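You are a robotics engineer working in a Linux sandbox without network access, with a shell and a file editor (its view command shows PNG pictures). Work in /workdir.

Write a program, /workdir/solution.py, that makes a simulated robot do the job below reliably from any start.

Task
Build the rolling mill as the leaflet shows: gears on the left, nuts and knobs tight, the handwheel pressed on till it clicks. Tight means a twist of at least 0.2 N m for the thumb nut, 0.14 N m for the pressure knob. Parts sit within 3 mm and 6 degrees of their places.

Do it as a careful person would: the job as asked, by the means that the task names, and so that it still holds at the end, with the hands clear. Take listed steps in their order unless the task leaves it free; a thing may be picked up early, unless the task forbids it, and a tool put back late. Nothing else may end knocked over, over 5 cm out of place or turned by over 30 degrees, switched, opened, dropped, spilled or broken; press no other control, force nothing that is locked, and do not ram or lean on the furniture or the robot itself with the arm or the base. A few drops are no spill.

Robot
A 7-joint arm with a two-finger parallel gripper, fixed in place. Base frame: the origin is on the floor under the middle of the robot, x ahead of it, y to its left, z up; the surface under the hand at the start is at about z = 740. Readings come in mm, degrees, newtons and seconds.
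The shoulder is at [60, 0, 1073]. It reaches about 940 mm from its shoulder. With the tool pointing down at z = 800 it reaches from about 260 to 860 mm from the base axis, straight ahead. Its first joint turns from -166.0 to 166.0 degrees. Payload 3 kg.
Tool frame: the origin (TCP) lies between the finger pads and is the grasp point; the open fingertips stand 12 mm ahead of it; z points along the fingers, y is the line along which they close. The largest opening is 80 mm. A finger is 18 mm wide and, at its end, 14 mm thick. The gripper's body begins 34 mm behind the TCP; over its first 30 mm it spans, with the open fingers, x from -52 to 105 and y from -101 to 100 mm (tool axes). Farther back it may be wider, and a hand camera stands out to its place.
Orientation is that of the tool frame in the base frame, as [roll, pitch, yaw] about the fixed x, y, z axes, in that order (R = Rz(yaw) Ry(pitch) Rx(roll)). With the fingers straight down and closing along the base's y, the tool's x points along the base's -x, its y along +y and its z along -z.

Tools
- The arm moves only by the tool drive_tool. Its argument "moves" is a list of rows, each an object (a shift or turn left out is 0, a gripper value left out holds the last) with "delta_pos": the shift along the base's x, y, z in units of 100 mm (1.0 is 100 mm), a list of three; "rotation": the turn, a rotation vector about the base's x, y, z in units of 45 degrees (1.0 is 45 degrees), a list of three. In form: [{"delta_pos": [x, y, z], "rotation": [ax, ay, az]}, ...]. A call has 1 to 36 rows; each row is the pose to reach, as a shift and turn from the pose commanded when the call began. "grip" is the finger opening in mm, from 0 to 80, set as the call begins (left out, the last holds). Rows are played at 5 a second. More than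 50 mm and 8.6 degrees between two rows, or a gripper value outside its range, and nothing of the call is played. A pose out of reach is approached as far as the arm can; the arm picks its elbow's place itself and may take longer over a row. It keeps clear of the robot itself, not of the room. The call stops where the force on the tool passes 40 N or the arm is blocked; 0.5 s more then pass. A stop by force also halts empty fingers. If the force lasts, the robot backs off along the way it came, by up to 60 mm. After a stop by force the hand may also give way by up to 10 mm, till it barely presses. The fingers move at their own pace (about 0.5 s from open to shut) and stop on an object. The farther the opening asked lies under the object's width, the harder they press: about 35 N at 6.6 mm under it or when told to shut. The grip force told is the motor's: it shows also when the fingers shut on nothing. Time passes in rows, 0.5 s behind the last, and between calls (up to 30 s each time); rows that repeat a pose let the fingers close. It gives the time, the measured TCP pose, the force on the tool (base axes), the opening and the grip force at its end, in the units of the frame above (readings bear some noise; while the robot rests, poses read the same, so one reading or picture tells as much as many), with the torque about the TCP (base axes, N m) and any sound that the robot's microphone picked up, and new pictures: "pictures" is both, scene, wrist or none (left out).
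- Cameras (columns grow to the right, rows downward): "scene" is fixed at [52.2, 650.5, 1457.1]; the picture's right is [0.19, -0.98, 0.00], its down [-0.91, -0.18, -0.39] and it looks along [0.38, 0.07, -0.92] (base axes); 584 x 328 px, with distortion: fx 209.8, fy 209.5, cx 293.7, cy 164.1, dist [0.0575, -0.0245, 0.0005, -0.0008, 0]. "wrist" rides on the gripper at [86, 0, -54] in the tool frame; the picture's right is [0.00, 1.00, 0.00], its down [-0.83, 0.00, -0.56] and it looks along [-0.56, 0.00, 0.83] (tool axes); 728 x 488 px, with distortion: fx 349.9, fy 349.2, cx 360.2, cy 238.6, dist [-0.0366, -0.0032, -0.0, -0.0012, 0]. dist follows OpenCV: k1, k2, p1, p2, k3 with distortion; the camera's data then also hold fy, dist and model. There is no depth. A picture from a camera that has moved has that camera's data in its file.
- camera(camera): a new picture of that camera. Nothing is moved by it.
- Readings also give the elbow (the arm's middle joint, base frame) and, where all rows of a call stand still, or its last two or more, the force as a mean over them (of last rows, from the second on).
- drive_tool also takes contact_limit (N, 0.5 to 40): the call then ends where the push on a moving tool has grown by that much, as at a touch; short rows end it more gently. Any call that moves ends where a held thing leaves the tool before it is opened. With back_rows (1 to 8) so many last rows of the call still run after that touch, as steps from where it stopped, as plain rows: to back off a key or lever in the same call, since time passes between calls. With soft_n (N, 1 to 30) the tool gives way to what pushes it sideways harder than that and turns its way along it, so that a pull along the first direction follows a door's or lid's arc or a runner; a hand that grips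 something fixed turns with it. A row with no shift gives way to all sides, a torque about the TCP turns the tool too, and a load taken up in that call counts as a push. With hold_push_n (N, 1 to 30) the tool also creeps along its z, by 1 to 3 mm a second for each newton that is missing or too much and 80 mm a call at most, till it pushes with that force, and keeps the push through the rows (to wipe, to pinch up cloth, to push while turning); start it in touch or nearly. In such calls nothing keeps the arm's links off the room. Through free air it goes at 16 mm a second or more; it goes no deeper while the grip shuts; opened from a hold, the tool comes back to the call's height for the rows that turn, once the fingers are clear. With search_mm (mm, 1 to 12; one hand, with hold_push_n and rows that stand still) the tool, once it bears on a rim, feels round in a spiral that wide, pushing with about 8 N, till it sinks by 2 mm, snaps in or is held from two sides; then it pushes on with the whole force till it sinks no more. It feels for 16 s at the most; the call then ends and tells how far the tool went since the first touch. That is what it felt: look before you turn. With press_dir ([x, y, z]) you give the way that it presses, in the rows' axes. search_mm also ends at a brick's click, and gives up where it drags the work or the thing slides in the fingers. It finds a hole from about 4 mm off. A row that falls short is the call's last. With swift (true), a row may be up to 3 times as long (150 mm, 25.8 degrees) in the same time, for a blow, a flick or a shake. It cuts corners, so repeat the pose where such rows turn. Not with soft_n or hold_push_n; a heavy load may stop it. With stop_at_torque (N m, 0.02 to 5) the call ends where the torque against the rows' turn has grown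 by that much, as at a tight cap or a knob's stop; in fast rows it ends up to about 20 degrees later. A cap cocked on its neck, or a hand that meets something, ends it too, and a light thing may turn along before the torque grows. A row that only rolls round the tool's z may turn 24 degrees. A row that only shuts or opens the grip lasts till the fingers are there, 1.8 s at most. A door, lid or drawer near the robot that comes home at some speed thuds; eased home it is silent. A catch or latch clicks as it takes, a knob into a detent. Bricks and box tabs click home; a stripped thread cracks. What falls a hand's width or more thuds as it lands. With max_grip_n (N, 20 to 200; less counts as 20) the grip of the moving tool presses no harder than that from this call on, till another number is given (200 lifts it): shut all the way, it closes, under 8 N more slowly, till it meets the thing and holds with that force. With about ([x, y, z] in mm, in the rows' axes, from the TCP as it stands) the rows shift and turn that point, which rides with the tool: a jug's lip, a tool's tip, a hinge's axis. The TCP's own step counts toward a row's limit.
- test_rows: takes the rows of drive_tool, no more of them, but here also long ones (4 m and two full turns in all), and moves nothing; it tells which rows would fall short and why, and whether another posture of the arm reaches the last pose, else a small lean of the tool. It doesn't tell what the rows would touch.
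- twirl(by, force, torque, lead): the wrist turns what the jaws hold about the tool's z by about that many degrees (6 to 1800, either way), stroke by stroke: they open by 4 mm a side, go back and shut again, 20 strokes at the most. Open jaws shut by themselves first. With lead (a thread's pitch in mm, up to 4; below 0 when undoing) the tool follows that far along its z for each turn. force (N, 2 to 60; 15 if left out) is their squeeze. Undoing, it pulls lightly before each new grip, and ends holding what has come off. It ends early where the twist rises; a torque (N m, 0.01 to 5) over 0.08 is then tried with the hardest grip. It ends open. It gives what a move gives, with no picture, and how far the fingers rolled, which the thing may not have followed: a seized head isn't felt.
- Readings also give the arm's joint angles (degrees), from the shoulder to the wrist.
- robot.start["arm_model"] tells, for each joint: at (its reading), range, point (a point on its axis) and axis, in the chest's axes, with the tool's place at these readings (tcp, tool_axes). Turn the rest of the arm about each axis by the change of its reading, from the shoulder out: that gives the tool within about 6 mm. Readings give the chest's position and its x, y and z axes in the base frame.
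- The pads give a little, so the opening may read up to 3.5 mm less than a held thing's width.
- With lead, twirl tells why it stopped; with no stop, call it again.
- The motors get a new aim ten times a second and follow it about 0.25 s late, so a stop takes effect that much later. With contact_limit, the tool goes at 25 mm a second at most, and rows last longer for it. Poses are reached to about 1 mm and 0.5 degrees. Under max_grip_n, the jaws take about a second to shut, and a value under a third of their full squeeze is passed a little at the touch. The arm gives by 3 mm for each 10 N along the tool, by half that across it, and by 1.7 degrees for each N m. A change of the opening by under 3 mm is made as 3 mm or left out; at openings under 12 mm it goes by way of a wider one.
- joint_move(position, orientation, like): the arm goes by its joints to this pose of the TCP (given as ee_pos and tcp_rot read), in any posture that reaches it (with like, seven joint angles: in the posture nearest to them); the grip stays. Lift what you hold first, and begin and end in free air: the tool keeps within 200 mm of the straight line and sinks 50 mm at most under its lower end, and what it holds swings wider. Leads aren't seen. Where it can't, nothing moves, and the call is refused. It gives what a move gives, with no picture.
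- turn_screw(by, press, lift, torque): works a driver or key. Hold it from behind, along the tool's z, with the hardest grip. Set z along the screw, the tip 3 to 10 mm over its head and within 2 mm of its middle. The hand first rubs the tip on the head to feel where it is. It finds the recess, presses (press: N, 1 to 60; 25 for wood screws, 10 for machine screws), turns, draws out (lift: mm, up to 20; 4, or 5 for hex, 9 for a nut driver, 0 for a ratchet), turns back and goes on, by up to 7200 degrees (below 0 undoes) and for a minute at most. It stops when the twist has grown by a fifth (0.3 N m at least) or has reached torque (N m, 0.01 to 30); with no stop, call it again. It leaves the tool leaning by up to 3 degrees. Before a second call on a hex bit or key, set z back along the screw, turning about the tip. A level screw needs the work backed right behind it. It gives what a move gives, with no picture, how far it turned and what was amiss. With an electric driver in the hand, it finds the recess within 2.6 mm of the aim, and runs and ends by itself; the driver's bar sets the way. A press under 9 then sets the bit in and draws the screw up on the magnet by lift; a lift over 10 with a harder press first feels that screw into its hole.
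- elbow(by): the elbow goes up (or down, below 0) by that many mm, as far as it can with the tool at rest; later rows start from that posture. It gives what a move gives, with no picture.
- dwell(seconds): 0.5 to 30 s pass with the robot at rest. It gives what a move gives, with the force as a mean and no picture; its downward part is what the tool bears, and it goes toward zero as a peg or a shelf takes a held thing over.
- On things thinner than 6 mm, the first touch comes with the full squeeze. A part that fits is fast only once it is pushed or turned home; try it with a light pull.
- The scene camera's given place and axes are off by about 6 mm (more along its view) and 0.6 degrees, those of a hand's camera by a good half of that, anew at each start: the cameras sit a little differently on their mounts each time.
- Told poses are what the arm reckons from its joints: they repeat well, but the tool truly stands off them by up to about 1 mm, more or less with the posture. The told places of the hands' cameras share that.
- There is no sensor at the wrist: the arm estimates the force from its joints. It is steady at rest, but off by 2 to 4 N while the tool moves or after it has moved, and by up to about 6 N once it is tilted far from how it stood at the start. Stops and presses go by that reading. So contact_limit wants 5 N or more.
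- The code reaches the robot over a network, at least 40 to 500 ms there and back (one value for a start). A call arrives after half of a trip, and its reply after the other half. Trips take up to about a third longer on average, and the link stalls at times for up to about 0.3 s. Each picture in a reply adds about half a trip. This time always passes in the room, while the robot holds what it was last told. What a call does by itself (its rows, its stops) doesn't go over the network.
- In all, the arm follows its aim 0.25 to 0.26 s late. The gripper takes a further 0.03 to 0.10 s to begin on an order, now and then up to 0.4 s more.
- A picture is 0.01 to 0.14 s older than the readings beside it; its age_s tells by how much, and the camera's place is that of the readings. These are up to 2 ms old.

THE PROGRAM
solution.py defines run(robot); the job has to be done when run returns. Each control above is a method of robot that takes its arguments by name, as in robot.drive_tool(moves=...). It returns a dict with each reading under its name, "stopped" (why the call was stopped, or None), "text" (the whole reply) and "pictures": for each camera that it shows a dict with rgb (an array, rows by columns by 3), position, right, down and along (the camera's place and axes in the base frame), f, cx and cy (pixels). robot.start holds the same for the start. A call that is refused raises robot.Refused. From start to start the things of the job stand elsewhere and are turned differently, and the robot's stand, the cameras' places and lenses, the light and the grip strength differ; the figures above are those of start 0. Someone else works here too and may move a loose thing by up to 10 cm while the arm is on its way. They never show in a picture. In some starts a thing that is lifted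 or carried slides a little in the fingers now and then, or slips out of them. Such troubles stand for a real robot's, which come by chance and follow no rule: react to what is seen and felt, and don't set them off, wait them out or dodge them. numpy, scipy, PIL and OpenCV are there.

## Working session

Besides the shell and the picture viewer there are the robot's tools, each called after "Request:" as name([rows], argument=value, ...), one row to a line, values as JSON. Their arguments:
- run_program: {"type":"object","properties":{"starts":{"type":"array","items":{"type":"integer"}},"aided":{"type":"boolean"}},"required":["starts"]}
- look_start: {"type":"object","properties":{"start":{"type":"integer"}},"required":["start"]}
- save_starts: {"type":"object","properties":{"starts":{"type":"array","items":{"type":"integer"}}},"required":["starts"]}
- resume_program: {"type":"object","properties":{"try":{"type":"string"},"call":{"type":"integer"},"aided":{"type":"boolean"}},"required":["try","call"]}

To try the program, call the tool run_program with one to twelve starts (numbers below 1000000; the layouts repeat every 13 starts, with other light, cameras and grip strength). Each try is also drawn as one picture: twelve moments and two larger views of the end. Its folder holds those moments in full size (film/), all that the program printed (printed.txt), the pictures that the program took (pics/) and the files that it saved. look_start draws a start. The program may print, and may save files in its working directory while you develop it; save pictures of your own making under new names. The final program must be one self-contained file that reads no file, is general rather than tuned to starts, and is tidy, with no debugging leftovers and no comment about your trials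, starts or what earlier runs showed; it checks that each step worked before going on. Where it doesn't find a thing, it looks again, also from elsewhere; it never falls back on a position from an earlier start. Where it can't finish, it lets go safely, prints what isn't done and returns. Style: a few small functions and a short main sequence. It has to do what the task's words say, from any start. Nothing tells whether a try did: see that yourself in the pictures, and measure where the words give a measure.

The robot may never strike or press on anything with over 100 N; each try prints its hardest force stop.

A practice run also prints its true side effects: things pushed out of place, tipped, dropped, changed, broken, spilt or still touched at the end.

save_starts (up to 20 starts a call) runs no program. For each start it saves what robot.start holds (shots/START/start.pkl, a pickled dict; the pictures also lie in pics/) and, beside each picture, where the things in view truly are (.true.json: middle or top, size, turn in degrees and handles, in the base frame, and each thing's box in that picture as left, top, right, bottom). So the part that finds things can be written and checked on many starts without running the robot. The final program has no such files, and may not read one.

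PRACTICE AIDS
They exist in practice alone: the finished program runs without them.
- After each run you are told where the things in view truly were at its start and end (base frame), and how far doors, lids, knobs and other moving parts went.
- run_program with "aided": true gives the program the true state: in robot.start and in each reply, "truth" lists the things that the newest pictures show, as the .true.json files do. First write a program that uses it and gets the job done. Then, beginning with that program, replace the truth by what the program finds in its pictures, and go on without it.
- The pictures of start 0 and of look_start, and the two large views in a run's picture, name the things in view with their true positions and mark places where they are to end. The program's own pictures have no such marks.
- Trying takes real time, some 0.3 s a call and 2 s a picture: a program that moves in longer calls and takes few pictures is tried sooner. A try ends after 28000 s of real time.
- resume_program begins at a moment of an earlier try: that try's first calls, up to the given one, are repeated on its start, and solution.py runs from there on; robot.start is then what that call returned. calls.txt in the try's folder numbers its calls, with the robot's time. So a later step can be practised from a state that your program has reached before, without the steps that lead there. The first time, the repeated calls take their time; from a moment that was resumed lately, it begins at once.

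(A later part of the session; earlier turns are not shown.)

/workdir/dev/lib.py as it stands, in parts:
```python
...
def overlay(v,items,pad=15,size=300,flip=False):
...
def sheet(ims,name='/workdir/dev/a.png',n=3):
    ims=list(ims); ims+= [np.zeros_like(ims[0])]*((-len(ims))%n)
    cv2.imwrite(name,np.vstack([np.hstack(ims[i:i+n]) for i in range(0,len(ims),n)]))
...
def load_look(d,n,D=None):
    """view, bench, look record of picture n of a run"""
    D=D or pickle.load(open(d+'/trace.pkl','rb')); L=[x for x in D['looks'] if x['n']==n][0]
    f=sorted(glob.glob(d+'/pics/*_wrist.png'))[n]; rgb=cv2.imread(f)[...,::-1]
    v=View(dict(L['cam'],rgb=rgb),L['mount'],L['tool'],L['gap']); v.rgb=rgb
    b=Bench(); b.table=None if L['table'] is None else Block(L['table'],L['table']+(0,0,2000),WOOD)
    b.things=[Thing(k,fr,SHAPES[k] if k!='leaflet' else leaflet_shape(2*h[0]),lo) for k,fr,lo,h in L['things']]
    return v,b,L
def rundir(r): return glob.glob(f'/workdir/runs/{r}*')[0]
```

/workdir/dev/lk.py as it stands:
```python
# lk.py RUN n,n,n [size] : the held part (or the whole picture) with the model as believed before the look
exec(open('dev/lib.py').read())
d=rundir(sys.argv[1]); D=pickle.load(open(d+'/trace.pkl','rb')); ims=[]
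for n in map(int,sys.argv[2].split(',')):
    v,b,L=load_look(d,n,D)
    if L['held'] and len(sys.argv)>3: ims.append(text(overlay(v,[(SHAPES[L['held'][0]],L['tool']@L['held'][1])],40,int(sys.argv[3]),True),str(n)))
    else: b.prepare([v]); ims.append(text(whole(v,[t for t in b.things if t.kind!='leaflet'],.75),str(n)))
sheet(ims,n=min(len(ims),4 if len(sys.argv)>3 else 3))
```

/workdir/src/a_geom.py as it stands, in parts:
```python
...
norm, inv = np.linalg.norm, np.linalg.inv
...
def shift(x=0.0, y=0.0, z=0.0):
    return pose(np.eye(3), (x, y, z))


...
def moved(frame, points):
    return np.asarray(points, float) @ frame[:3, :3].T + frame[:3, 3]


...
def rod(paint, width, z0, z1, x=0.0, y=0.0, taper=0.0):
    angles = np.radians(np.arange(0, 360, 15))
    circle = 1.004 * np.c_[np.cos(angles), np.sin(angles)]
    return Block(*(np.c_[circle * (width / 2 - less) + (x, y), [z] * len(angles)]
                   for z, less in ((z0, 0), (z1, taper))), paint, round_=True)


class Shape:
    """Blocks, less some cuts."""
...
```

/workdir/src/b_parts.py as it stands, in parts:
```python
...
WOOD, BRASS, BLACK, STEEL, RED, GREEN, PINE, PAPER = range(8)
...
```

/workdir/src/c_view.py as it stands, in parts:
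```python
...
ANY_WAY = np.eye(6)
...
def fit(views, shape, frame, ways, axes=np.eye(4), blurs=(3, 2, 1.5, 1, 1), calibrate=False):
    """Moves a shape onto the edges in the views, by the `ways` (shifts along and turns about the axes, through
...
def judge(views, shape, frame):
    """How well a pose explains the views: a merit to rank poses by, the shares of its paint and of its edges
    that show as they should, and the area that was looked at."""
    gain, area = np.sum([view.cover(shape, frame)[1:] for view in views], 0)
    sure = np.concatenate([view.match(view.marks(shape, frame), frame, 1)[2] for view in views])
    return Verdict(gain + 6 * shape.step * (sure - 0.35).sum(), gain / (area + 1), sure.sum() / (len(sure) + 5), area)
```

```bash
cd /workdir; export OMP_NUM_THREADS=1; grep pic runs/026_start28/log.txt | head -5; sed -i "s|f=sorted(glob.glob(d+'/pics/\*_wrist.png'))\[n\]|f=d+'/pics/%03d_wrist.png'%L['call']|" dev/lib.py; grep -v '^ *\. ' runs/026_start28/log.txt | cut -c1-190 | head -230
```

```text
 . 3 pic 1
 . 5 pic 2
 . 7 pic 3
 . 9 pic 4
 . 12 pic 5
> find_mill 
< find_mill [263.2 563.4 740. ] cpu1.7
> true_camera 
< true_camera [258.1 562.7 740. ] -44.97 mount [-0.5  1.1 -0.6] [-0.04, -0.21, -0.5] cpu4.3
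> survey 
< survey missing [] cpu15.1
> mount short [47.5  0.  26. ] STEP 0 at call 48
 > locate short
  > review short[  32.6 -122.8    9. ] r0 err[0.4 0.1 0. ] tilt 0/0
  < review short[  32.3 -122.3    9. ] r0 err[0.1 0.7 0. ] tilt 0/0 cpu0.8
  > update 
  < update missing [] cpu0.1
 < locate short[  32.3 -122.3    9. ] r0 err[0.1 0.7 0. ] tilt 0/0 cpu1.6
 > take w25 open 45 skew 0 cost 0
 < take tcp in part [-0.  -0.3 14.8] pivot 0.1 err[ 0.1  0.2 29.7] tilt 0/0 cpu0.2
 > insert 
  > check_hold 
  < check_hold tcp in part [ 0.  -0.9 15.1] pivot 0.2 err[ 0.   1.  -0.3] tilt 0/0 p0.97 e0.56 mill refit [-0.3 -0. ] 0.1 cpu0.1
 < insert True left [ 0.2  0.7 31.8] cpu0.3
 > push_home 
  > feel_top 
  < feel_top high 2.6 cpu0.2
 ! push_home the short bearing stays 3 mm above its seat
 > recover 
 < recover  cpu0.0
 > push_home 
  > feel_top 
  < feel_top high 1.8 cpu0.1
 < push_home  cpu0.1
< mount  cpu2.5
> mount short [-47.5  -0.   26. ] STEP 1 at call 90
 > locate short
  > review short[ -33.5 -139.7    9. ] r0 err[0.  0.9 0. ] tilt 0/0
  < review short[ -34.  -139.5    9. ] r0 err[-0.5  1.1  0. ] tilt 0/0 cpu0.7
  > update 
  < update missing [] cpu0.1
 < locate short[ -34.  -139.5    9. ] r0 err[-0.5  1.1  0. ] tilt 0/0 cpu1.9
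 > take w25 open 45 skew 0 cost 0
 < take tcp in part [ 0.   0.1 13.5] pivot 0.1 err[-0.   0.7 30. ] tilt 0/0 cpu0.3
 > insert 
  > check_hold 
  < check_hold tcp in part [ 0.   0.2 14.4] pivot 0.1 err[ 0.2  0.5 -0.5] tilt 0/0 p0.94 e0.40 mill refit [ 0.1 -0.3] 0.0 cpu0.1
 < insert True left [ 0.1  0.5 34.3] cpu0.3
 > push_home 
  > feel_top 
  < feel_top high 7.7 cpu0.2
 ! push_home the short bearing stays 8 mm above its seat
 > recover 
 < recover  cpu0.0
 > push_home 
  > feel_top 
  < feel_top high 3.4 cpu0.1
 ! push_home the short bearing stays 3 mm above its seat
 > recover 
 < recover  cpu0.0
 > push_home 
  > feel_top 
  < feel_top high 3.4 cpu0.1
 ! push_home the short bearing stays 3 mm above its seat
 > recover 
 < recover  cpu0.0
 > push_home 
  > feel_top 
  < feel_top high 1.8 cpu0.1
 < push_home  cpu0.1
< mount  cpu2.9
> mount grooved [ 0.  0. 44.] STEP 2 at call 158
 > locate grooved
  > review grooved[-174.9   22.5   23.8] r0 err[-0.8 -0.3 -0.2] tilt 0/90
  < review grooved[-175.1   22.9   23.8] r0 err[-0.9  0.1 -0.2] tilt 0/90 cpu1.1
  > update 
  < update missing [] cpu0.1
 < locate grooved[-175.1   22.9   23.8] r0 err[-0.9  0.1 -0.2] tilt 0/90 cpu3.1
 > take w31.8 open 51.8 skew 0 cost 0
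 < take tcp in part [-0.4  0.   0.9] pivot 0.1 err[-0.7  0.1 28.8] tilt 0/90 cpu1.1
 > insert 
  > check_hold 
  < check_hold tcp in part [-0.8 -0.   6.4] pivot 1.1 err[-1.1  0.5 -3.9] tilt 1/89 p0.59 e0.35 mill refit [-0.2 -0.2] -0.1 cpu0.2
 < insert True left [-0.3 -0.4 -2.8] cpu0.5
< mount  cpu4.8
> mount tall [47.5  0.  44. ] STEP 3 at call 194
 > locate tall
  > review tall[-193.8  -60.4   16.5] r0 err[0.2 0.2 0.5] tilt 0/0
  < review tall[-193.8  -60.    16.5] r0 err[0.2 0.6 0.5] tilt 0/0 cpu0.7
  > update 
  < update missing [] cpu0.1
 < locate tall[-193.8  -60.    16.5] r0 err[0.2 0.6 0.5] tilt 0/0 cpu3.1
 > take w25 open 45 skew 0 cost 0
 < take tcp in part [-0.  -0.  25.6] pivot 0.0 err[ 0.5  0.5 30.7] tilt 0/0 cpu0.2
 > insert 
  > check_hold 
  < check_hold tcp in part [ 0.  -0.3 25.7] pivot 0.1 err[ 0.5  0.6 -0.5] tilt 0/0 p0.95 e0.38 mill refit [-0.5 -0. ] 0.0 cpu0.1
 < insert True left [0.1 0.3 4.8] cpu0.4
 > push_home 
  > feel_top 
  < feel_top high 0.9 cpu0.1
 < push_home  cpu0.1
< mount  cpu3.9
> mount tall [-47.5  -0.   44. ] STEP 4 at call 232
 > locate tall
  > review tall[ 200.8 -204.    16.5] r0 err[-0.3  0.3  0.5] tilt 0/0
  < review tall[ 200.7 -205.    16.5] r0 err[-0.4 -0.7  0.5] tilt 0/0 cpu0.7
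  > update 
  < update missing [] cpu0.1
 < locate tall[ 200.7 -205.    16.5] r0 err[-0.4 -0.7  0.5] tilt 0/0 cpu1.4
 > take w25 open 45 skew 0 cost 0
 < take tcp in part [ 0.   0.2 25.7] pivot 0.1 err[-0.5 -0.2 30.7] tilt 0/0 cpu0.2
 > insert 
  > check_hold 
  < check_hold tcp in part [ 0.  -0.1 26.6] pivot 0.1 err[ 0.4  1.  -0.9] tilt 0/0 p0.97 e0.52 mill refit [ 0.3 -0.1] 0.0 cpu0.1
 < insert True left [0.2 0.7 4.5] cpu0.5
 > push_home 
  > feel_top 
  < feel_top high 0.3 cpu0.1
 < push_home  cpu0.1
< mount  cpu2.2
> mount plain [ 0.  0. 77.] STEP 5 at call 271
 > locate plain
  > review plain[-179.    97.6   23.8] r0 err[-0.7 -0.2 -0.2] tilt 0/90
  < review plain[-179.    98.6   23.8] r0 err[-0.6  0.8 -0.2] tilt 0/90 cpu1.0
  > update 
  < update missing [] cpu0.1
 < locate plain[-179.    98.6   23.8] r0 err[-0.6  0.8 -0.2] tilt 0/90 cpu1.7
 > take w31.8 open 51.8 skew 0 cost 0
 < take tcp in part [-0.3  0.   1.1] pivot 0.1 err[-1.3  1.  28.8] tilt 0/90 cpu0.2
 > insert 
  > check_hold 
  < check_hold tcp in part [ 0.1 -0.   2. ] pivot 2.1 err[-1.5  0.1 -1.8] tilt 2/90 p0.93 e0.37 mill refit [ 0.3 -0.3] -0.0 cpu0.2
 < insert True left [-0.  -0.1 -0.8] cpu0.5
< mount  cpu2.4
> mount black [47.5  0.  77.5] STEP 6 at call 299
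 > locate black
  > review black[ 309.4 -105.    14. ] r0 err[-0.7  0.4  0. ] tilt 0/0
  < review black[ 310.  -105.3   14. ] r0 err[-0.1  0.1  0. ] tilt 0/0 cpu0.9
  > update 
  < update missing [] cpu0.1
 < locate black[ 310.  -105.3   14. ] r0 err[-0.1  0.1  0. ] tilt 0/0 cpu1.8
 > take w25 open 45 skew 0 cost 0
 < take tcp in part [-0.  -0.1 14.1] pivot 0.1 err[-0.9  0.3 29.8] tilt 0/0 cpu0.2
 > insert 
  > check_hold 
  < check_hold tcp in part [ 0.  -1.3 15.7] pivot 0.8 err[ 0.6  1.7 -1.2] tilt 0/0 p0.31 e0.44 mill refit [-0.3 -0.3] 0.0 cpu0.1
 < insert True left [ 0.   1.4 13.5] cpu0.4
 > push_home 
  > feel_top 
  < feel_top high 0.5 cpu0.1
 < push_home  cpu0.1
< mount  cpu2.6
> mount black [-47.5  -0.   77.5] STEP 7 at call 338
 > locate black
  > review black[-317.   -88.9   14. ] r0 err[-0.6  0.7  0. ] tilt 0/0
  < review black[-317.2  -89.1   14. ] r0 err[-0.8  0.4  0. ] tilt 0/0 cpu1.0
  > update 
  < update missing [] cpu0.1
 < locate black[-317.2  -89.1   14. ] r0 err[-0.8  0.4  0. ] tilt 0/0 cpu1.7
 > take w25 open 45 skew 0 cost 0
 < take tcp in part [ 0.   0.1 13.3] pivot 0.1 err[-0.1  0.3 29.8] tilt 0/0 cpu0.2
 > insert 
  > check_hold 
  < check_hold tcp in part [-0.  -1.  13.8] pivot 0.1 err[ 0.5  0.6 -1. ] tilt 0/0 p0.41 e0.32 mill refit [0.2 0. ] 0.0 cpu0.1
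 < insert True left [ 0.1  0.9 15.2] cpu0.4
 > push_home 
  > feel_top 
  < feel_top high 0.2 cpu0.1
 < push_home  cpu0.1
< mount  cpu2.4
> mount bridge [  0.   0. 106.] STEP 8 at call 381
 > locate bridge
  > review bridge[175.   89.1  15.8] r0 err[-0.9  0.7 -0.2] tilt 0/0
  < review bridge[174.9  89.1  15.8] r0 err[-0.9  0.7 -0.2] tilt 0/0 cpu0.6
  > update 
  < update missing [] cpu0.1
 < locate bridge[174.9  89.1  15.8] r0 err[-0.9  0.7 -0.2] tilt 0/0 cpu1.4
 > take w13.8 open 33.8 skew 0 cost 0
 < take tcp in part [-0.4  0.  26.5] pivot 0.1 err[-1.7  0.8 29.3] tilt 0/0 cpu0.8
 > insert 
 ! insert the force on the tool passed its limit at 47 N (the readings are from after the stop); the commanded pose is now the measured one
 > recover 
  > set_down 
  < set_down  cpu0.5
 < recover  cpu0.5
 > locate bridge
  > review bridge[180.  120.   15.8] r0 err[ 1.3 -0.9 -0.2] tilt 0/0
  < review bridge[178.5 120.8  15.8] r0 err[-0.2 -0.1 -0.2] tilt 0/0 cpu0.6
  > update 
  < update missing [] cpu0.1
 < locate bridge[178.5 120.8  15.8] r0 err[-0.2 -0.1 -0.2] tilt 0/0 cpu1.1
 > take w13.8 open 33.8 skew 0 cost 0
 < take tcp in part [ 0.1 -0.  26.2] pivot 0.2 err[-0.8 -0.  29.9] tilt 0/0 cpu0.2
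 > insert 
  > check_hold 
  < check_hold tcp in part [ 0.5  0.  26.7] pivot 0.3 err[ 0.5 -0.2 -0.3] tilt 0/0 p0.95 e0.63 mill refit [ 0.6 -0.2] 0.1 cpu0.1
 < insert True left [-0.6  0.3 -0.8] cpu0.7
< mount  cpu5.5
> mount nut [ 47.5  26.5 117.5] STEP 9 at call 441
 > locate nut
  > review nut[136.  -83.3   7.5] r0 err[0.5 0.1 0.5] tilt 0/0
  < review nut[135.7 -83.2   7.5] r0 err[0.2 0.2 0.5] tilt 0/0 cpu0.5
  > update 
  < update missing [] cpu0.1
 < locate nut[135.7 -83.2   7.5] r0 err[0.2 0.2 0.5] tilt 0/0 cpu1.5
 > take w25.3 open 45.3 skew 0 cost 0
 < take tcp in part [-0.   0.  14.5] pivot 0.1 err[-0.1  0.4 30.3] tilt 0/0 cpu0.4
 > insert 
  > check_hold 
  < check_hold tcp in part [ 5.8 -0.  18.3] pivot 0.1 err[ 0.8 -4.4 -4.2] tilt 0/0 p0.85 e0.53 mill refit [-0.2  0.1] 0.1 cpu0.1
 < insert False left [ 6.5 -4.3 29.3] cpu0.5
 > insert 
  > check_hold 
  < check_hold tcp in part [ 5.9 -0.  18.7] pivot 1.3 err[ 0.7 -4.7 -3.8] tilt 1/1 p0.87 e0.54 mill refit [-0.4  0. ] 0.1 cpu0.1
 < insert False left [ 7.  -6.4 30.2] cpu0.6
 > insert 
  > check_hold 
  < check_hold tcp in part [ 5.8 -0.  18.9] pivot 2.0 err[ 1.  -4.8 -4.3] tilt 1/0 p0.87 e0.51 mill refit [-0.   0.2] 0.0 cpu0.1
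 < insert False left [ 6.4 -6.1 30.4] cpu0.6
 > recover 
  > set_down 
  < set_down  cpu1.0
 < recover  cpu1.1
 > locate nut
  > review nut[ -99.2 -153.2    7.5] r0 err[0.1 0.8 0.5] tilt 0/0
  < review nut[ -98.4 -153.3    7.5] r0 err[0.9 0.7 0.5] tilt 0/0 cpu0.5
  > update 
  < update missing [] cpu0.1
 < locate nut[ -98.4 -153.3    7.5] r0 err[0.9 0.7 0.5] tilt 0/0 cpu1.9
 > take w25.3 open 45.3 skew 0 cost 0
 < take tcp in part [ 0.5 -0.  13.7] pivot 0.0 err[ 1.1  1.4 30.4] tilt 0/0 cpu0.2
 > insert 
 ! insert the thumb nut slipped out of the fingers
 > recover 
```

```bash
cd /workdir; export OMP_NUM_THREADS=1; grep -v '^ *\. ' runs/026_start28/log.txt | cut -c1-170 | sed -n '230,330p'; head -30 runs/026_start28/calls.txt | cut -c1-150; head -30 runs/026_start28/log.txt | cut -c1-150
```

```text
 > recover 
  > update 
  < update missing [] cpu0.6
 < recover  cpu1.9
 > locate nut
  > review nut[-42.4 -95.8   5.6] r0 
  < review nut[-42.3 -96.8   7.5] r2  cpu0.5
  > update 
  < update missing [] cpu0.1
 < locate nut[-42.3 -96.8   7.5] r2  cpu3.8
 > plan_move 
 < plan_move to [-100. -180.   15.]  cpu0.6
 > take w25.3 open 45.3 skew 0 cost 18
 < take tcp in part [-0.4  0.   0.1] pivot 179.8  cpu0.2
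 > set_down 
 < set_down  cpu0.1
 > locate nut
  > review nut[180.  120.    7.5] r0 err[-5.1 -0.2  0.5] tilt 0/0
  < review nut[185.4 121.1   7.5] r0 err[0.3 0.9 0.5] tilt 0/0 cpu0.5
  > update 
  < update missing [] cpu0.1
 < locate nut[185.4 121.1   7.5] r0 err[0.3 0.9 0.5] tilt 0/0 cpu1.5
 > take w25.3 open 45.3 skew 0 cost 0
 < take tcp in part [-0.5  0.  13.9] pivot 0.1 err[ 1.2  1.2 31.1] tilt 0/0 cpu0.2
 > insert 
  > check_hold 
  < check_hold tcp in part [ 4. -0. 17.] pivot 0.6 err[ 0.9 -3.5 -3.6] tilt 1/0 p0.87 e0.50 mill refit [0.1 0.4] 0.1 cpu0.1
 < insert False left [ 3.7 -3.9 30.2] cpu0.7
 > insert 
  > check_hold 
  < check_hold tcp in part [ 4.7  0.  17.9] pivot 4.8 err[ 1.3 -5.  -3.6] tilt 5/5 p0.86 e0.53 mill refit [-0.3  0.1] 0.1 cpu0.1
 < insert False left [ 6.5 -5.6 29.8] cpu0.6
 > insert 
  > check_hold 
  < check_hold tcp in part [ 2.6 -0.  21.9] pivot 11.8 err[ 1.5 -3.5 -4.4] tilt 7/9 p0.94 e0.51 mill refit [-0.1  0.1] 0.1 cpu0.1
 < insert True left [ 4.6 -4.7 13.3] cpu0.6
 > tighten 
 ! tighten the thumb nut is not on its thread
 > recover 
  > update 
  < update missing [] cpu0.5
 < recover  cpu2.0
 > locate nut
  > review nut[103.4 205.1  13. ] r1 err[ 1.   3.5 -2. ] tilt 90/130
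  < review nut[103.  203.7   7.5] r0 err[ 0.6  2.1 -7.5] tilt 0/130 cpu0.6
  > update 
  < update missing [] cpu0.1
 < locate nut[103.  203.7   7.5] r0 err[ 0.6  2.1 -7.5] tilt 0/130 cpu1.6
 > take w25.3 open 45.3 skew 0 cost 12
 ! take the fingers met something on their way to the thumb nut
 > recover 
 < recover  cpu0.0
 > locate nut
  > review nut[102.3 203.6   7.5] r0 
  < review nut[102.1 204.9   7.5] r2  cpu0.7
  > update 
  < update missing [] cpu0.1
 < locate nut[102.1 204.9   7.5] r2  cpu1.3
 > plan_move 
 < plan_move to [180. 120.  15.]  cpu0.8
 > take w25.3 open 45.3 skew 0 cost 19
 < take tcp in part [ 0.9  0.  -0.2] pivot 173.9  cpu0.6
 > set_down 
 < set_down  cpu0.3
 > locate nut
  > review nut[-100.  -180.     7.5] r2 
  < review nut[-100.5 -180.2    7.5] r2  cpu0.5
  > update 
  < update missing [] cpu0.1
 < locate nut[-100.5 -180.2    7.5] r2  cpu2.0
 > plan_move 
 < plan_move to [-200. -180.   15.]  cpu0.4
 > take w25.3 open 45.3 skew 0 cost 18
 < take tcp in part [-0.  0. -0.] pivot 180.0  cpu0.2
 > set_down 
 < set_down  cpu0.1
 > locate nut
  > review nut[180.  120.    7.5] r2 
  < review nut[179.6 120.    7.5] r2  cpu0.6
  > update 
  < update missing [] cpu0.1
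 < locate nut[179.6 120.    7.5] r2  cpu1.8
 > plan_move 
 < plan_move to [400. 120.  15.]  cpu0.5
 > take w25.3 open 45.3 skew 0 cost 18
 < take tcp in part [0.  0.  0.1] pivot 179.9  cpu0.2
 > set_down 
 < set_down  cpu0.1
 > locate nut
  > review nut[-200.  -180.     7.5] r2 err[-0.3 -0.6  0.5] tilt 180/180
  < review nut[-200.4 -178.9    7.5] r2 err[-0.6  0.5  0.5] tilt 180/180 cpu0.5
  > update 
  < update missing [] cpu0.1
 < locate nut[-200.4 -178.9    7.5] r2 err[-0.6  0.5  0.5] tilt 180/180 cpu2.1
 > plan_move 
 < plan_move to [-260. -100.   15.]  cpu0.5
 > take w25.3 open 45.3 skew 0 cost 18
 < take tcp in part [-0.2  0.   0.2] pivot 179.8 err[ 0.2  0.3 31. ] tilt 180/180 cpu0.2
 > set_down 
 < set_down  cpu0.1
 > locate nut
1 1.4 s drive_tool
2 8.2 s joint_move
3 8.5 s camera
4 10.5 s joint_move
5 10.8 s camera
6 12.7 s joint_move
7 12.9 s camera
8 14.8 s joint_move
9 15.0 s camera
10 19.4 s joint_move
11 22.1 s joint_move
12 22.3 s camera
13 25.3 s drive_tool
14 27.4 s joint_move
15 29.5 s joint_move
16 30.8 s drive_tool
17 31.9 s drive_tool
18 33.0 s drive_tool
19 33.2 s camera
20 37.9 s joint_move
21 41.0 s joint_move
22 42.1 s drive_tool
23 43.3 s drive_tool
24 44.4 s drive_tool
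25 44.6 s camera
26 46.8 s joint_move
27 47.0 s camera
28 49.5 s joint_move
29 49.8 s camera
30 52.8 s joint_move
> find_mill 
 . 1 1s d4 {'grip': 80} [ 219.2  336.1 1130.1] t0 F [-1.8 -0.7  0.6] g 80.2 q7 64  
 . 2 8s j0  [ 104.7  516.7 1126.7] t34 F [ 0.4 -3.3  1.1] g 80.2 q7 -179  
 . 3 pic 1
 . 4 10s j0  [ 358.3  424.8 1126.2] t34 F [-0.4 -0.7  1.5] g 80.2 q7 -179  
 . 5 pic 2
 . 6 13s j0  [ 530.6  219.1 1127.1] t34 F [-1.  -0.1  2.3] g 80.2 q7 -179  
 . 7 pic 3
 . 8 15s j0  [ 577.3  -46.1 1127.1] t34 F [ 0.1 -0.5  2.7] g 80.2 q7 -179  
 . 9 pic 4
< find_mill [263.2 563.4 740. ] cpu1.7
> true_camera 
 . 10 19s j0  [408.9   9.7 324.3] t17 F [ 1.3 -0.2  1.2] g 80.2 q7 -137  
 . 11 22s j0  [ 58.4  28.  247.3] t2 F [-0.8 -0.5  4.1] g 80.2 q7 -94  
 . 12 pic 5
 . 13 25s d3  [ 57.8  28.1 279.4] t2 F [-2.1 -1.2  1.9] g 80.2 q7 -94  
 . 14 27s j0  [-18.7  -3.6 192.5] t11 F [-2.   0.4  2.1] g 80.2 q7 -144  
 . 15 30s j0  [-60.5  21.9 279.6] t2 F [-0.4 -0.1  2.7] g 80.2 q7 -195  
 . 16 31s d3  [-61.   20.9 247.7] t2 F [-2.5  0.3  4. ] g 80.2 q7 -194  
 . 17 32s d2  [-61.1  21.1 246.7] t2 F [-2.2  0.   3.8] g 80.2 q7 -194  
 . 18 33s d2  [-61.1  22.4 247.7] t2 F [-2.5 -0.6  3.5] g 80.2 q7 -194  
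 . 19 pic 6
 . 20 38s j0  [-37.3 -80.4 160.4] t7 F [-0.3  1.4  2.3] g 80.2 q7 -97  
 . 21 41s j0  [  47.9 -100.5  240.2] t14 F [0.4 0.2 0.6] g 80.2 q7 -1  
 . 22 42s d2  [  48.1 -101.   221.8] t14 F [ 0.8 -2.8  1.6] g 80.2 q7 -1  
 . 23 43s d2  [  48.3 -101.1  223. ] t14 F [ 0.  -3.4  1.1] g 80.2 q7 -1  
 . 24 44s d2  [  48.5 -101.   221.6] t14 F [-0.7 -1.8  1.3] g 80.2 q7 -1  
 . 25 pic 7
 . 26 47s j0  [-21.6 -61.3 246.4] t2 F [-1.7  0.1  2.9] g 80.2 q7 48  
 . 27 pic 8
```

```bash
cd /workdir; export OMP_NUM_THREADS=1; sed -i "s|f=d+'/pics/%03d_wrist.png'%L\['call'\]|f=sorted(glob.glob(d+'/pics/*_wrist.png'),key=lambda s:int(s.split('/')[-1].split('_')[0]))[n]|" dev/lib.py; grep -B1 -A0 'check_hold *$' runs/026_start28/log.txt | grep pic | awk '{print $4}' | tr '\n' ','
```

```text
22,26,30,34,38,42,46,50,57,61,62,63,76,77,78,
```

```bash
cd /workdir; export OMP_NUM_THREADS=1; python3 dev/lk.py 026_start28 22,26,30,34,42,46,57,61 380
```

```text
(no output)
```

View /workdir/dev/a.png

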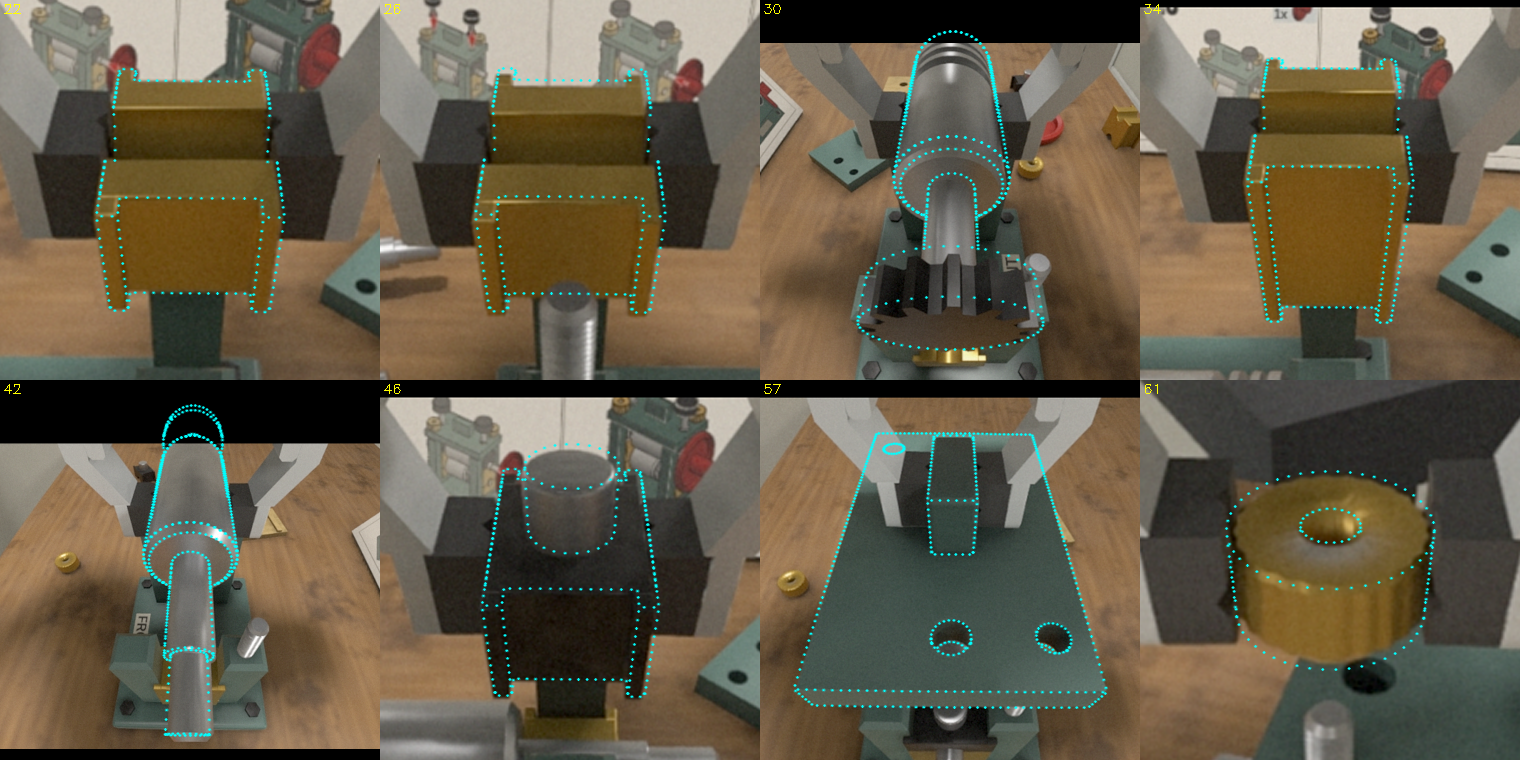

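```bash
cd /workdir; export OMP_NUM_THREADS=1; python3 - <<'E'
import pickle
D=pickle.load(open('runs/026_start28/trace.pkl','rb'))
seen=set()
for L in D['looks']:
    for t in L['truth'] or []:
        if t['name'] not in seen: seen.add(t['name']); print({k:v for k,v in t.items() if k in('name','size','tilt')})
print(D['start']['arm_model']['range'])
E
awk '/STEP 1 at/,/STEP 2 at/' runs/026_start28/log.txt | sed -n '30,95p' | cut -c1-170
```

```text
{'name': 'short bearing', 'size': [25.0, 40.0, 18.0], 'tilt': 0}
{'name': 'tall bearing', 'size': [25.0, 40.0, 33.0], 'tilt': 0}
{'name': 'black bearing', 'size': [25.0, 40.0, 28.0], 'tilt': 0}
{'name': 'grooved roller', 'size': [32.0, 32.0, 133.0], 'tilt': 90}
{'name': 'plain roller', 'size': [32.0, 32.0, 156.0], 'tilt': 90}
{'name': 'mill bridge', 'size': [124.0, 73.0, 32.0], 'tilt': 0}
{'name': 'thumb nut', 'size': [26.0, 26.0, 15.0], 'tilt': 0}
{'name': 'pressure knob', 'size': [34.0, 34.0, 51.0], 'tilt': 0}
{'name': 'red handwheel', 'size': [84.0, 82.0, 36.0], 'tilt': 0}
{'name': 'roller rest', 'size': [56.0, 130.0, 12.0], 'tilt': 0}
{'name': 'screw holder', 'size': [45.0, 120.0, 16.0], 'tilt': 0}
{'name': 'leaflet', 'size': [420.0, 193.0, 265.0], 'tilt': 0}
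[[-164.0, 164.0], [-99.0, 99.0], [-164.0, 164.0], [6.0, 174.0], [-164.0, 164.0], [-33.0, 179.0], [-209.0, 119.0]]
 < take tcp in part [ 0.   0.1 13.5] pivot 0.1 err[-0.   0.7 30. ] tilt 0/0 cpu0.3
 > insert 
  . 112 204s d6  [ -33.8 -139.5  170.3] t0 F [-0.8 -0.8  2.1] g 25.1 q7 16  
  . 113 206s j0  [-47.4   0.5 169.6] t0 F [-2.1 -2.7  0.3] g 25.1 q7 29  
  . 114 207s d3  [-47.8  -0.4 134.9] t0 F [ 0.9 -1.6  0.1] g 25.1 q7 30  
  . 115 208s d2  [-47.2   0.3 135.5] t0 F [ 0.  -0.7  0.7] g 25.1 q7 30  
  . 116 209s d2  [-47.5   0.1 134.9] t0 F [ 0.3 -0.5  1. ] g 25.1 q7 30  
  . 117 pic 26
  > check_hold 
  < check_hold tcp in part [ 0.   0.2 14.4] pivot 0.1 err[ 0.2  0.5 -0.5] tilt 0/0 p0.94 e0.40 mill refit [ 0.1 -0.3] 0.0 cpu0.1
  . 118 211s d3  [-47.4   0.2 122.7] t0 F [-0.8 -0.6  2.2] g 25.1 q7 30  
  . 119 217s d25 {'contact_limit': 33.0} [-47.6   0.8  86.9] t0 F [-0.8 -7.4 22.6] g 25.1 q7 30  
  . 120 219s d7 {'contact_limit': 12.6} [-47.3   0.6  74.8] t0 F [ 0.  -8.  23.6] g 25.1 q7 30  
  . 121 220s d3  [-47.3   0.7  74.7] t0 F [ 1.5 -3.2 12.7] g 25.1 q7 30  
 < insert True left [ 0.1  0.5 34.3] cpu0.3
 . 122 222s d3 {'grip': 34.1} [-47.3   0.6  74.6] t0 F [0.6 0.3 4.5] g 33.8 q7 30  
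 . 123 224s d4  [-46.8  -0.1 100.7] t0 F [ 0.2 -0.9  1.1] g 33.8 q7 30  
 > push_home 
  > feel_top 
   . 124 225s d3 {'grip': 40.0} [-46.8  -0.1 100.6] t0 F [ 0.2 -0.8  1.2] g 39.9 q7 30  
   . 125 227s d4  [-47.   -0.2 170.4] t0 F [0.4 1.6 1.8] g 39.9 q7 30  
   . 126 229s j0  [-50.1 -27.2 169.6] t45 F [-1.6 -0.6  2.5] g 39.9 q7 -36  
   . 127 231s d4  [-49.8 -26.8 101.6] t45 F [0.4 1.8 3.3] g 39.9 q7 -33  
   . 128 237s d27 {'contact_limit': 32.0} [-50.2 -26.2  63. ] t45 F [-4.2 -9.2 31.7] g 39.1 q7 -30  
   . 129 238s d3  [-50.  -26.3  63.7] t45 F [-4.3 -4.  17. ] g 39.5 q7 -30  
  < feel_top high 7.7 cpu0.2
 ! push_home the short bearing stays 8 mm above its seat
 > recover 
  . 130 240s d4  [-48.6 -26.9  99. ] t45 F [0.7 0.9 3.3] g 39.9 q7 -33  
 < recover  cpu0.0
 > push_home 
  > feel_top 
   . 131 241s d3 {'grip': 40.0} [-48.8 -27.   98.9] t45 F [0.7 0.9 3.4] g 39.9 q7 -33  
   . 132 243s d4  [-48.8 -26.9 170.1] t45 F [-1.9 -0.4  2.1] g 39.9 q7 -36  
   . 133 244s j0  [-48.8 -26.8 169.8] t45 F [-1.8 -0.4  2. ] g 39.9 q7 -36  
   . 134 246s d5  [-50.6 -27.7  74.8] t45 F [-2.5 -2.6  1.8] g 39.9 q7 -32  
   . 135 247s d2  [-49.8 -26.8  74.9] t45 F [-3.9 -2.5  2. ] g 39.9 q7 -32  
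   . 136 250s d13 {'contact_limit': 32.0} [-50.  -26.4  62.4] t45 F [ -3.9 -10.2  28.3] g 38.8 q7 -30  
   . 137 252s d7 {'contact_limit': 5.7} [-49.8 -26.2  58.7] t45 F [-3.7 -1.3  7.3] g 39.5 q7 -30  stopped in row 4: the force on the tool changed by as much as was aske
   . 138 253s d5 {'contact_limit': 26.7} [-50.5 -26.   58.2] t45 F [-3.9 -6.5 26.4] g 39.1 q7 -30  
   . 139 255s d5 {'contact_limit': 7.6} [-50.7 -26.1  58.6] t45 F [-3.9 -3.7  7.7] g 39.5 q7 -30  stopped in row 4: the force on the tool changed by as much as was aske
  < feel_top high 3.4 cpu0.1
 ! push_home the short bearing stays 3 mm above its seat
 > recover 
  . 140 256s d4  [-49.3 -26.7  97.8] t45 F [-0.8 -0.6  3.6] g 39.9 q7 -33  
 < recover  cpu0.0
 > push_home 
  > feel_top 
   . 141 258s d3 {'grip': 40.0} [-49.4 -26.7  97.6] t45 F [-0.8 -0.6  3.6] g 39.9 q7 -33  
   . 142 259s d4  [-49.4 -26.8 170.1] t45 F [-1.8  0.8  1.6] g 39.9 q7 -36  
   . 143 260s j0  [-49.1 -26.5 169.7] t45 F [-1.8  0.5  3.8] g 39.9 q7 -36  
   . 144 262s d5  [-49.9 -27.6  70.8] t45 F [-1.4 -0.6  3. ] g 39.9 q7 -32  
   . 145 263s d2  [-50.  -27.5  71.1] t45 F [-1.3 -0.5  3. ] g 39.9 q7 -32  
   . 146 264s d2  [-49.6 -27.   70.3] t45 F [-2.9 -0.8  4.1] g 39.9 q7 -32  
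   . 147 267s d11 {'contact_limit': 32.0} [-50.  -26.5  57.8] t45 F [-4.2 -7.4 21. ] g 39.5 q7 -30  
   . 148 268s d5 {'contact_limit': 15.1} [-50.7 -25.2  58.3] t45 F [-4.2 -2.2  6.8] g 39.5 q7 -29  stopped in row 5: the force on the tool changed by as much as was aske
  < feel_top high 3.4 cpu0.1
 ! push_home the short bearing stays 3 mm above its seat
 > recover 
  . 149 270s d4  [-50.6 -25.5  96.8] t45 F [-1.8  1.6  3.2] g 39.9 q7 -31  
 < recover  cpu0.0
 > push_home 
  > feel_top 
   . 150 271s d3 {'grip': 40.0} [-50.6 -25.5  96.6] t45 F [-1.8  1.5  3.1] g 39.9 q7 -31  
   . 151 273s d4  [-50.3 -25.7 170.5] t45 F [-2.7 -0.3  3. ] g 39.9 q7 -34  
   . 152 274s j0  [-49.6 -27.6 170.6] t45 F [-0.5 -0.8  1.5] g 39.9 q7 -36  
```

```bash
cd /workdir; grep -n -B12 -A3 'no free way' runs/026_start25/log.txt | cut -c1-150 | head -40; ls -la --time-style=full-iso runs/026_start28/ | head; tail -3 runs/026_start28/calls.txt; tail -2 runs/026_start28/printed.txt
```

```text
120- < locate short[ 325.4 -180.8    9. ] r0 err[-0.  -0.3 -0. ] tilt 0/0 cpu1.5
121- > take w25 open 45 skew 0 cost 0
122-  . 90 164s d3 {'grip': 45.0} [ 351.7 -172.7  130. ] t2 F [ 0.6 -0.2  0.3] g 44.8 q7 -133  
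123-  . 91 166s j0  [ 355.4 -195.7   78.3] t7 F [ 0. -1.  0.] g 44.8 q7 -162  
124-  . 92 168s j0  [ 325.6 -180.7   59.3] t0 F [-0.3 -1.2  0.1] g 44.8 q7 -189  
125-  . 93 pic 25
126-  . 94 169s d2  [ 325.3 -180.9   48.8] t0 F [ 0.4 -1.1 -0.9] g 44.8 q7 -184  
127-  . 95 171s d10 {'contact_limit': 9.0} [ 325.  -180.8   13.7] t0 F [ 0.  -0.4  1. ] g 44.8 q7 -168  
128-  . 96 173s d3 {'grip': 0.0} [ 325.  -180.8   13.8] t0 F [-0.2 -0.3  1.1] g 24.8 q7 -168  
129-  . 97 174s d5  [ 325.2 -180.5   43.5] t0 F [ 0.5 -0.2 -1.4] g 25.0 q7 -181  
130- < take tcp in part [-0.  -0.1 13.8] pivot 0.0 err[-0.3 -0.1 29.7] tilt 0/0 cpu0.3
131- > insert 
132: ! insert no free way leads there
133- > recover 
134-  . 98 176s d4  [ 325.4 -181.2   83.5] t0 F [ 0.6 -0.9 -2.5] g 25.0 q7 -198  
135-  > set_down 
--
155- > take w25 open 45 skew 0 cost 0
156-  . 110 198s d3 {'grip': 45.0} [394.2 -73.  129.6] t2 F [ 0.5 -0.6  0. ] g 44.6 q7 -189  
157-  . 111 200s j0  [399.9 -98.7  58.4] t0 F [ 0.4  0.3 -0.3] g 44.6 q7 -193  
158-  . 112 pic 28
159-  . 113 201s d2  [400.  -98.6  50. ] t0 F [-0.2 -1.8  1. ] g 44.6 q7 -191  
160-  . 114 202s d2  [400.8 -97.2  48.9] t0 F [-0.6 -1.7  0. ] g 44.6 q7 -191  
161-  . 115 203s d2  [400.5 -97.9  48.9] t0 F [-0.2 -1.2 -0.1] g 44.6 q7 -192  
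162-  . 116 206s d10 {'contact_limit': 9.0} [400.9 -98.4  14. ] t0 F [ 0.2 -0.2  0.4] g 44.6 q7 -187  
163-  . 117 207s d3 {'grip': 0.0} [400.8 -98.5  13.9] t0 F [ 0.1 -0.2  0.5] g 25.0 q7 -187  
164-  . 118 209s d5  [400.2 -98.4  43.8] t0 F [-1.3 -0.7 -2.9] g 25.0 q7 -191  
165- < take tcp in part [ 0.   0.4 13.9] pivot 0.1 err[-0.1  0.3 29.9] tilt 0/0 cpu0.3
166- > insert 
167: ! insert no free way leads there
168- > recover 
169-  . 119 210s d4  [400.4 -98.3  83.1] t0 F [-0.5 -1.3 -1.5] g 25.0 q7 -198  
170-  > set_down 
total 2400
drwxr-xr-x  4 agent agent    4096 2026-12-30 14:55:27.805539683 +0000 .
drwxr-xr-x 50 agent agent    4096 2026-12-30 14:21:18.185464771 +0000 ..
-rw-r--r--  1 agent agent   24821 1970-01-01 00:00:00.000000000 +0000 calls.txt
drwxr-xr-x  2 agent agent    4096 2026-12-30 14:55:27.725539680 +0000 film
-rw-r--r--  1 agent agent 1384877 1970-01-01 00:00:00.000000000 +0000 film.png
-rw-r--r--  1 agent agent  103692 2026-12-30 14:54:53.229538420 +0000 log.txt
drwxr-xr-x  2 agent agent   12288 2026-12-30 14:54:45.148139514 +0000 pics
-rw-r--r--  1 agent agent     999 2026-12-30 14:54:53.245538420 +0000 printed.txt
-rw-r--r--  1 agent agent   75089 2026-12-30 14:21:17.570269564 +0000 solution.py
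1084 1957.8 s drive_tool
1085 1959.3 s drive_tool
1086 1961.4 s drive_tool
Stopped: the thumb nut could not be mounted. Not mounted: thumb nut, thumb nut, pressure knob, pressure knob, handwheel.
calls 1086 pics 153 cpu 115 t 1961
```

```bash
cd /workdir; for d in runs/025_* runs/026_*; do echo $d $(stat -c %y $d/solution.py | cut -c12-19) $(ls -t --time-style=full-iso -l $d | sed -n 2p | awk '{print $7}' | cut -c1-8) $(ls -l --time-style=full-iso $d/*.pkl | awk '{print $7}'| cut -c1-8) $(tail -1 $d/calls.txt) $(ls $d/pics | wc -l); done; nproc; free -m; ps aux --sort=-%cpu | head -5; du -sh runs; df -h /workdir | tail -1
```

```text
runs/025_start13 13:44:00 13:49:31 38 68.9 s camera 32
runs/025_start14 13:44:01 13:49:39 32 75.1 s camera 32
runs/025_start15 13:44:30 13:56:36 13:56:30 39 90.3 s camera 32
runs/025_start16 13:44:12 13:51:56 32 74.6 s camera 32
runs/025_start17 13:44:00 13:56:13 13:56:06 32 76.8 s camera 32
runs/025_start18 13:44:13 13:56:45 13:56:39 32 65.9 s camera 32
runs/025_start19 13:44:13 13:56:00 13:55:54 37 84.2 s camera 32
runs/025_start20 13:44:13 13:55:13 13:55:07 35 81.9 s camera 30
runs/025_start21 13:44:31 13:56:05 13:55:59 32 85.9 s camera 32
runs/025_start22 13:44:30 13:56:35 13:56:29 32 68.5 s camera 32
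runs/025_start23 13:44:01 13:49:14 31 51.1 s camera 32
runs/025_start24 13:44:31 13:52:14 29 84.8 s camera 32
runs/026_start25 14:21:18 14:31:52 14:31:41 260 443.0 s drive_tool 84
runs/026_start28 14:21:17 14:55:27 14:54:53 1086 1961.4 s drive_tool 310
2
               total        used        free      shared  buff/cache   available
Mem:            3984         320        3571          13         313        3664
Swap:              0           0           0
USER       PID %CPU %MEM    VSZ   RSS TTY      STAT START   TIME COMMAND
agent    27073  6.8  0.0   5844  3140 ?        S    17:58   0:00 bash /dev/fd/3
root         1  0.2  0.3  65808 13692 ?        S<Ll 07:39   1:15 /process_api --firecracker-init --addr 0.0.0.0:2024 --max-ws-buffer-size 32768 --block-local-connections --log-vsock-port 5002 --control-vsock-port 5001 --listen-vsock-port 2024 --tcp-readiness-only --auth-required
root        51  0.1  0.0      0     0 ?        S    07:39   1:11 [kswapd0]
757M	runs
/dev/vda        252G  2.2G   79G   3% /ls: cannot access 'runs/025_start13/*.pkl': No such file or directory
ls: cannot access 'runs/025_start14/*.pkl': No such file or directory
ls: cannot access 'runs/025_start16/*.pkl': No such file or directory
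ls: cannot access 'runs/025_start23/*.pkl': No such file or directory
ls: cannot access 'runs/025_start24/*.pkl': No such file or directory
```

```bash
cd /workdir; export OMP_NUM_THREADS=1; grep -n -B14 -A3 'slipped out' runs/026_start28/log.txt | cut -c1-170 | head -40; cat > dev/nd.py <<'E'
exec(open('dev/lib.py').read())
d=rundir('026_start28'); D=pickle.load(open(d+'/trace.pkl','rb'))
ims=[]
for n in (58,59,61):
    v,b,L=load_look(d,n,D)
    t=[x for x in L['truth'] if x['name']=='thumb nut']; ref=(L['tool'][:3,3] if n==61 else moved([fr for k,fr,*_ in L['things'] if k=='mill'][0],(136,-83,7)))
    t=min(t,key=lambda x:norm(x['centre']-ref)); print(t)
    for dia,z0,top in ((25.8,3,15),(24.6,3,14.5)):
        sh=Shape([rod(BRASS,dia,z0,top),rod(BRASS,16,0,z0)],[rod(BRASS,7.5,0,15)],step=1.5)
        fr=shift(*t['centre'])@shift(z=-7.25)
        fr=fit([v],sh,fr,ANY_WAY[[0,1]]); print(n,dia,moved(fr,(0,0,7.25))-t['centre'],judge([v],sh,fr))
        ims.append(overlay(v,[(sh,fr)],8,300,True))
sheet(ims,n=6)
E
python3 dev/nd.py
```

```text
746-  . 520 929s d3 {'grip': 45.3} [-119.4 -171.9  128.2] t2 F [-1.5  0.   3.5] g 44.8 q7 90  
747-  . 521 934s j0  [ -98.2 -153.1   85. ] t0 F [-1.4  0.5  2.5] g 44.8 q7 -90  
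748-  . 522 935s d2  [ -98.7 -153.2   59.1] t0 F [-0.9 -2.4  3.1] g 44.8 q7 -90  
749-  . 523 pic 66
750-  . 524 936s d2  [ -98.  -153.5   49.1] t0 F [-0.5 -0.8  3. ] g 44.8 q7 -92  
751-  . 525 938s d2  [ -98.1 -153.5   49.1] t0 F [ 0.  -0.3  2.6] g 44.8 q7 -92  
752-  . 526 939s d2  [ -97.6 -151.9   49.1] t0 F [ 0.  -1.4  2.2] g 44.8 q7 -92  
753-  . 527 941s d10 {'contact_limit': 9.0} [ -98.1 -151.8   13.9] t0 F [0.3 0.6 0.8] g 44.8 q7 -91  
754-  . 528 943s d3 {'grip': 0.0} [ -98.  -152.2   13.7] t0 F [0.1 1.3 1.6] g 25.1 q7 -91  
755-  . 529 944s d5  [ -97.9 -152.2   43.6] t0 F [1.3 0.2 0.6] g 25.1 q7 -92  
756- < take tcp in part [ 0.5 -0.  13.7] pivot 0.0 err[ 1.1  1.4 30.4] tilt 0/0 cpu0.2
757- > insert 
758-  . 530 947s d6  [ -98.  -151.7  170.3] t0 F [-3.2 -1.   1. ] g 25.1 q7 -93  
759-  . 531 949s j0  [-19.1 -36.2 170.6] t0 F [-0.4 -2.   1.7] g 0.0 q7 -142 thud the held thing left the tool; the commanded pose is now the measured o
760: ! insert the thumb nut slipped out of the fingers
761- > recover 
762-  . 532 951s d4  [-21.7 -37.9 211. ] t0 F [-0.5 -0.8  1.7] g 0.0 q7 -142  
763-  . 533 952s d2  [-21.8 -37.9 210.8] t0 F [-0.4 -0.7  1.7] g 0.0 q7 -142  
--
1492- < plan_move to [-260. -100.   15.]  cpu0.4
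1493- > take w25.3 open 45.3 skew 0 cost 18
1494-  . 996 1799s d3 {'grip': 45.3} [-346.8 -186.6  128.2] t2 F [-1.6 -2.4  1.5] g 44.8 q7 -200  
1495-  . 997 1805s j0  [-320.4 -179.7   60.3] t0 F [-2.4 -0.4  1.7] g 44.8 q7 -2  
1496-  . 998 pic 138
1497-  . 999 1806s d2  [-320.1 -180.7   49.4] t1 F [-1.9 -2.5  1.3] g 44.8 q7 -2  
1498-  . 1000 1808s d2  [-319.5 -180.3   50.8] t0 F [-1.6 -1.4  2.6] g 44.8 q7 -3  
1499-  . 1001 1809s d2  [-320.2 -179.4   49.3] t0 F [-2.1 -1.1  2.7] g 44.8 q7 -3  
1500-  . 1002 1811s d10 {'contact_limit': 9.0} [-320.  -179.8   14.6] t0 F [-1.1 -1.4  2.8] g 44.8 q7 -2  
1501-  . 1003 1813s d3 {'grip': 0.0} [-320.  -179.9   14.6] t0 F [-1.  -1.5  2.9] g 24.7 q7 -2  
1502-  . 1004 1815s d5  [-320.  -180.    44.4] t0 F [-1.7  0.2  2.6] g 24.7 q7 -2  
1503- < take tcp in part [-0.1  0.   0.4] pivot 179.9  cpu0.3
1504- > set_down 
1505-  . 1005 1817s j0  [-260.4  -99.9   34.5] t0 F [-2.  -0.1  2.3] g 0.0 q7 -39  the held thing left the tool; the commanded pose is now the measured o
1506: ! set_down the thumb nut slipped out of the fingers
1507- > recover 
1508-  . 1006 1818s d4  [-259.7 -100.5   74.1] t0 F [-1.3  0.   1.5] g 0.0 q7 -39  
1509-  . 1007 1820s d5  [-260.2 -100.9  190.5] t0 F [-1.4  0.2  2.5] g 0.0 q7 -38  
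--
1621-  < update missing [] cpu0.1
1622- < locate nut[-180.  -159.4    7.5] r2  cpu1.2
{'name': 'thumb nut', 'centre': [295.0, 408.0, 747.0], 'size': [26.0, 26.0, 15.0], 'yaw': -38.0, 'tilt': 0, 'foot_top_z': [740.0, 755.0]}
58 25.8 [ 1.68 -0.57  0.  ] Verdict(merit=np.float64(826.6266970744946), paint=np.float64(0.8323946678488842), edges=np.float64(0.596577861021891), area=np.float64(607.9012988806383))
58 24.6 [ 1.5  -0.59  0.  ] Verdict(merit=np.float64(774.8346599755973), paint=np.float64(0.911789273100838), edges=np.float64(0.595668291048223), area=np.float64(552.6564134209295))
{'name': 'thumb nut', 'centre': [295.0, 408.0, 747.0], 'size': [26.0, 26.0, 15.0], 'yaw': -38.0, 'tilt': 0, 'foot_top_z': [740.0, 755.0]}
59 25.8 [-0.04 -0.06  0.  ] Verdict(merit=np.float64(825.7176488039472), paint=np.float64(0.8853639962736675), edges=np.float64(0.5715775037820064), area=np.float64(605.2620446504119))
59 24.6 [ 0.11 -0.08  0.  ] Verdict(merit=np.float64(882.4630763583068), paint=np.float64(0.9217643019959412), edges=np.float64(0.6960025719953082), area=np.float64(550.7684002752821))
{'name': 'thumb nut', 'centre': [310.0, 547.0, 897.0], 'size': [26.0, 26.0, 15.0], 'yaw': -17.0, 'tilt': 0, 'foot_top_z': [889.0, 904.0]}
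61 25.8 [-0.03  0.58  0.  ] Verdict(merit=np.float64(454.7850936907582), paint=np.float64(0.8000395806354009), edges=np.float64(0.40852257050704216), area=np.float64(487.8571989586695))
61 24.6 [0.37 1.28 0.  ] Verdict(merit=np.float64(529.4711716708139), paint=np.float64(0.8383902182132292), edges=np.float64(0.5087927075585615), area=np.float64(460.0361673114125))
```

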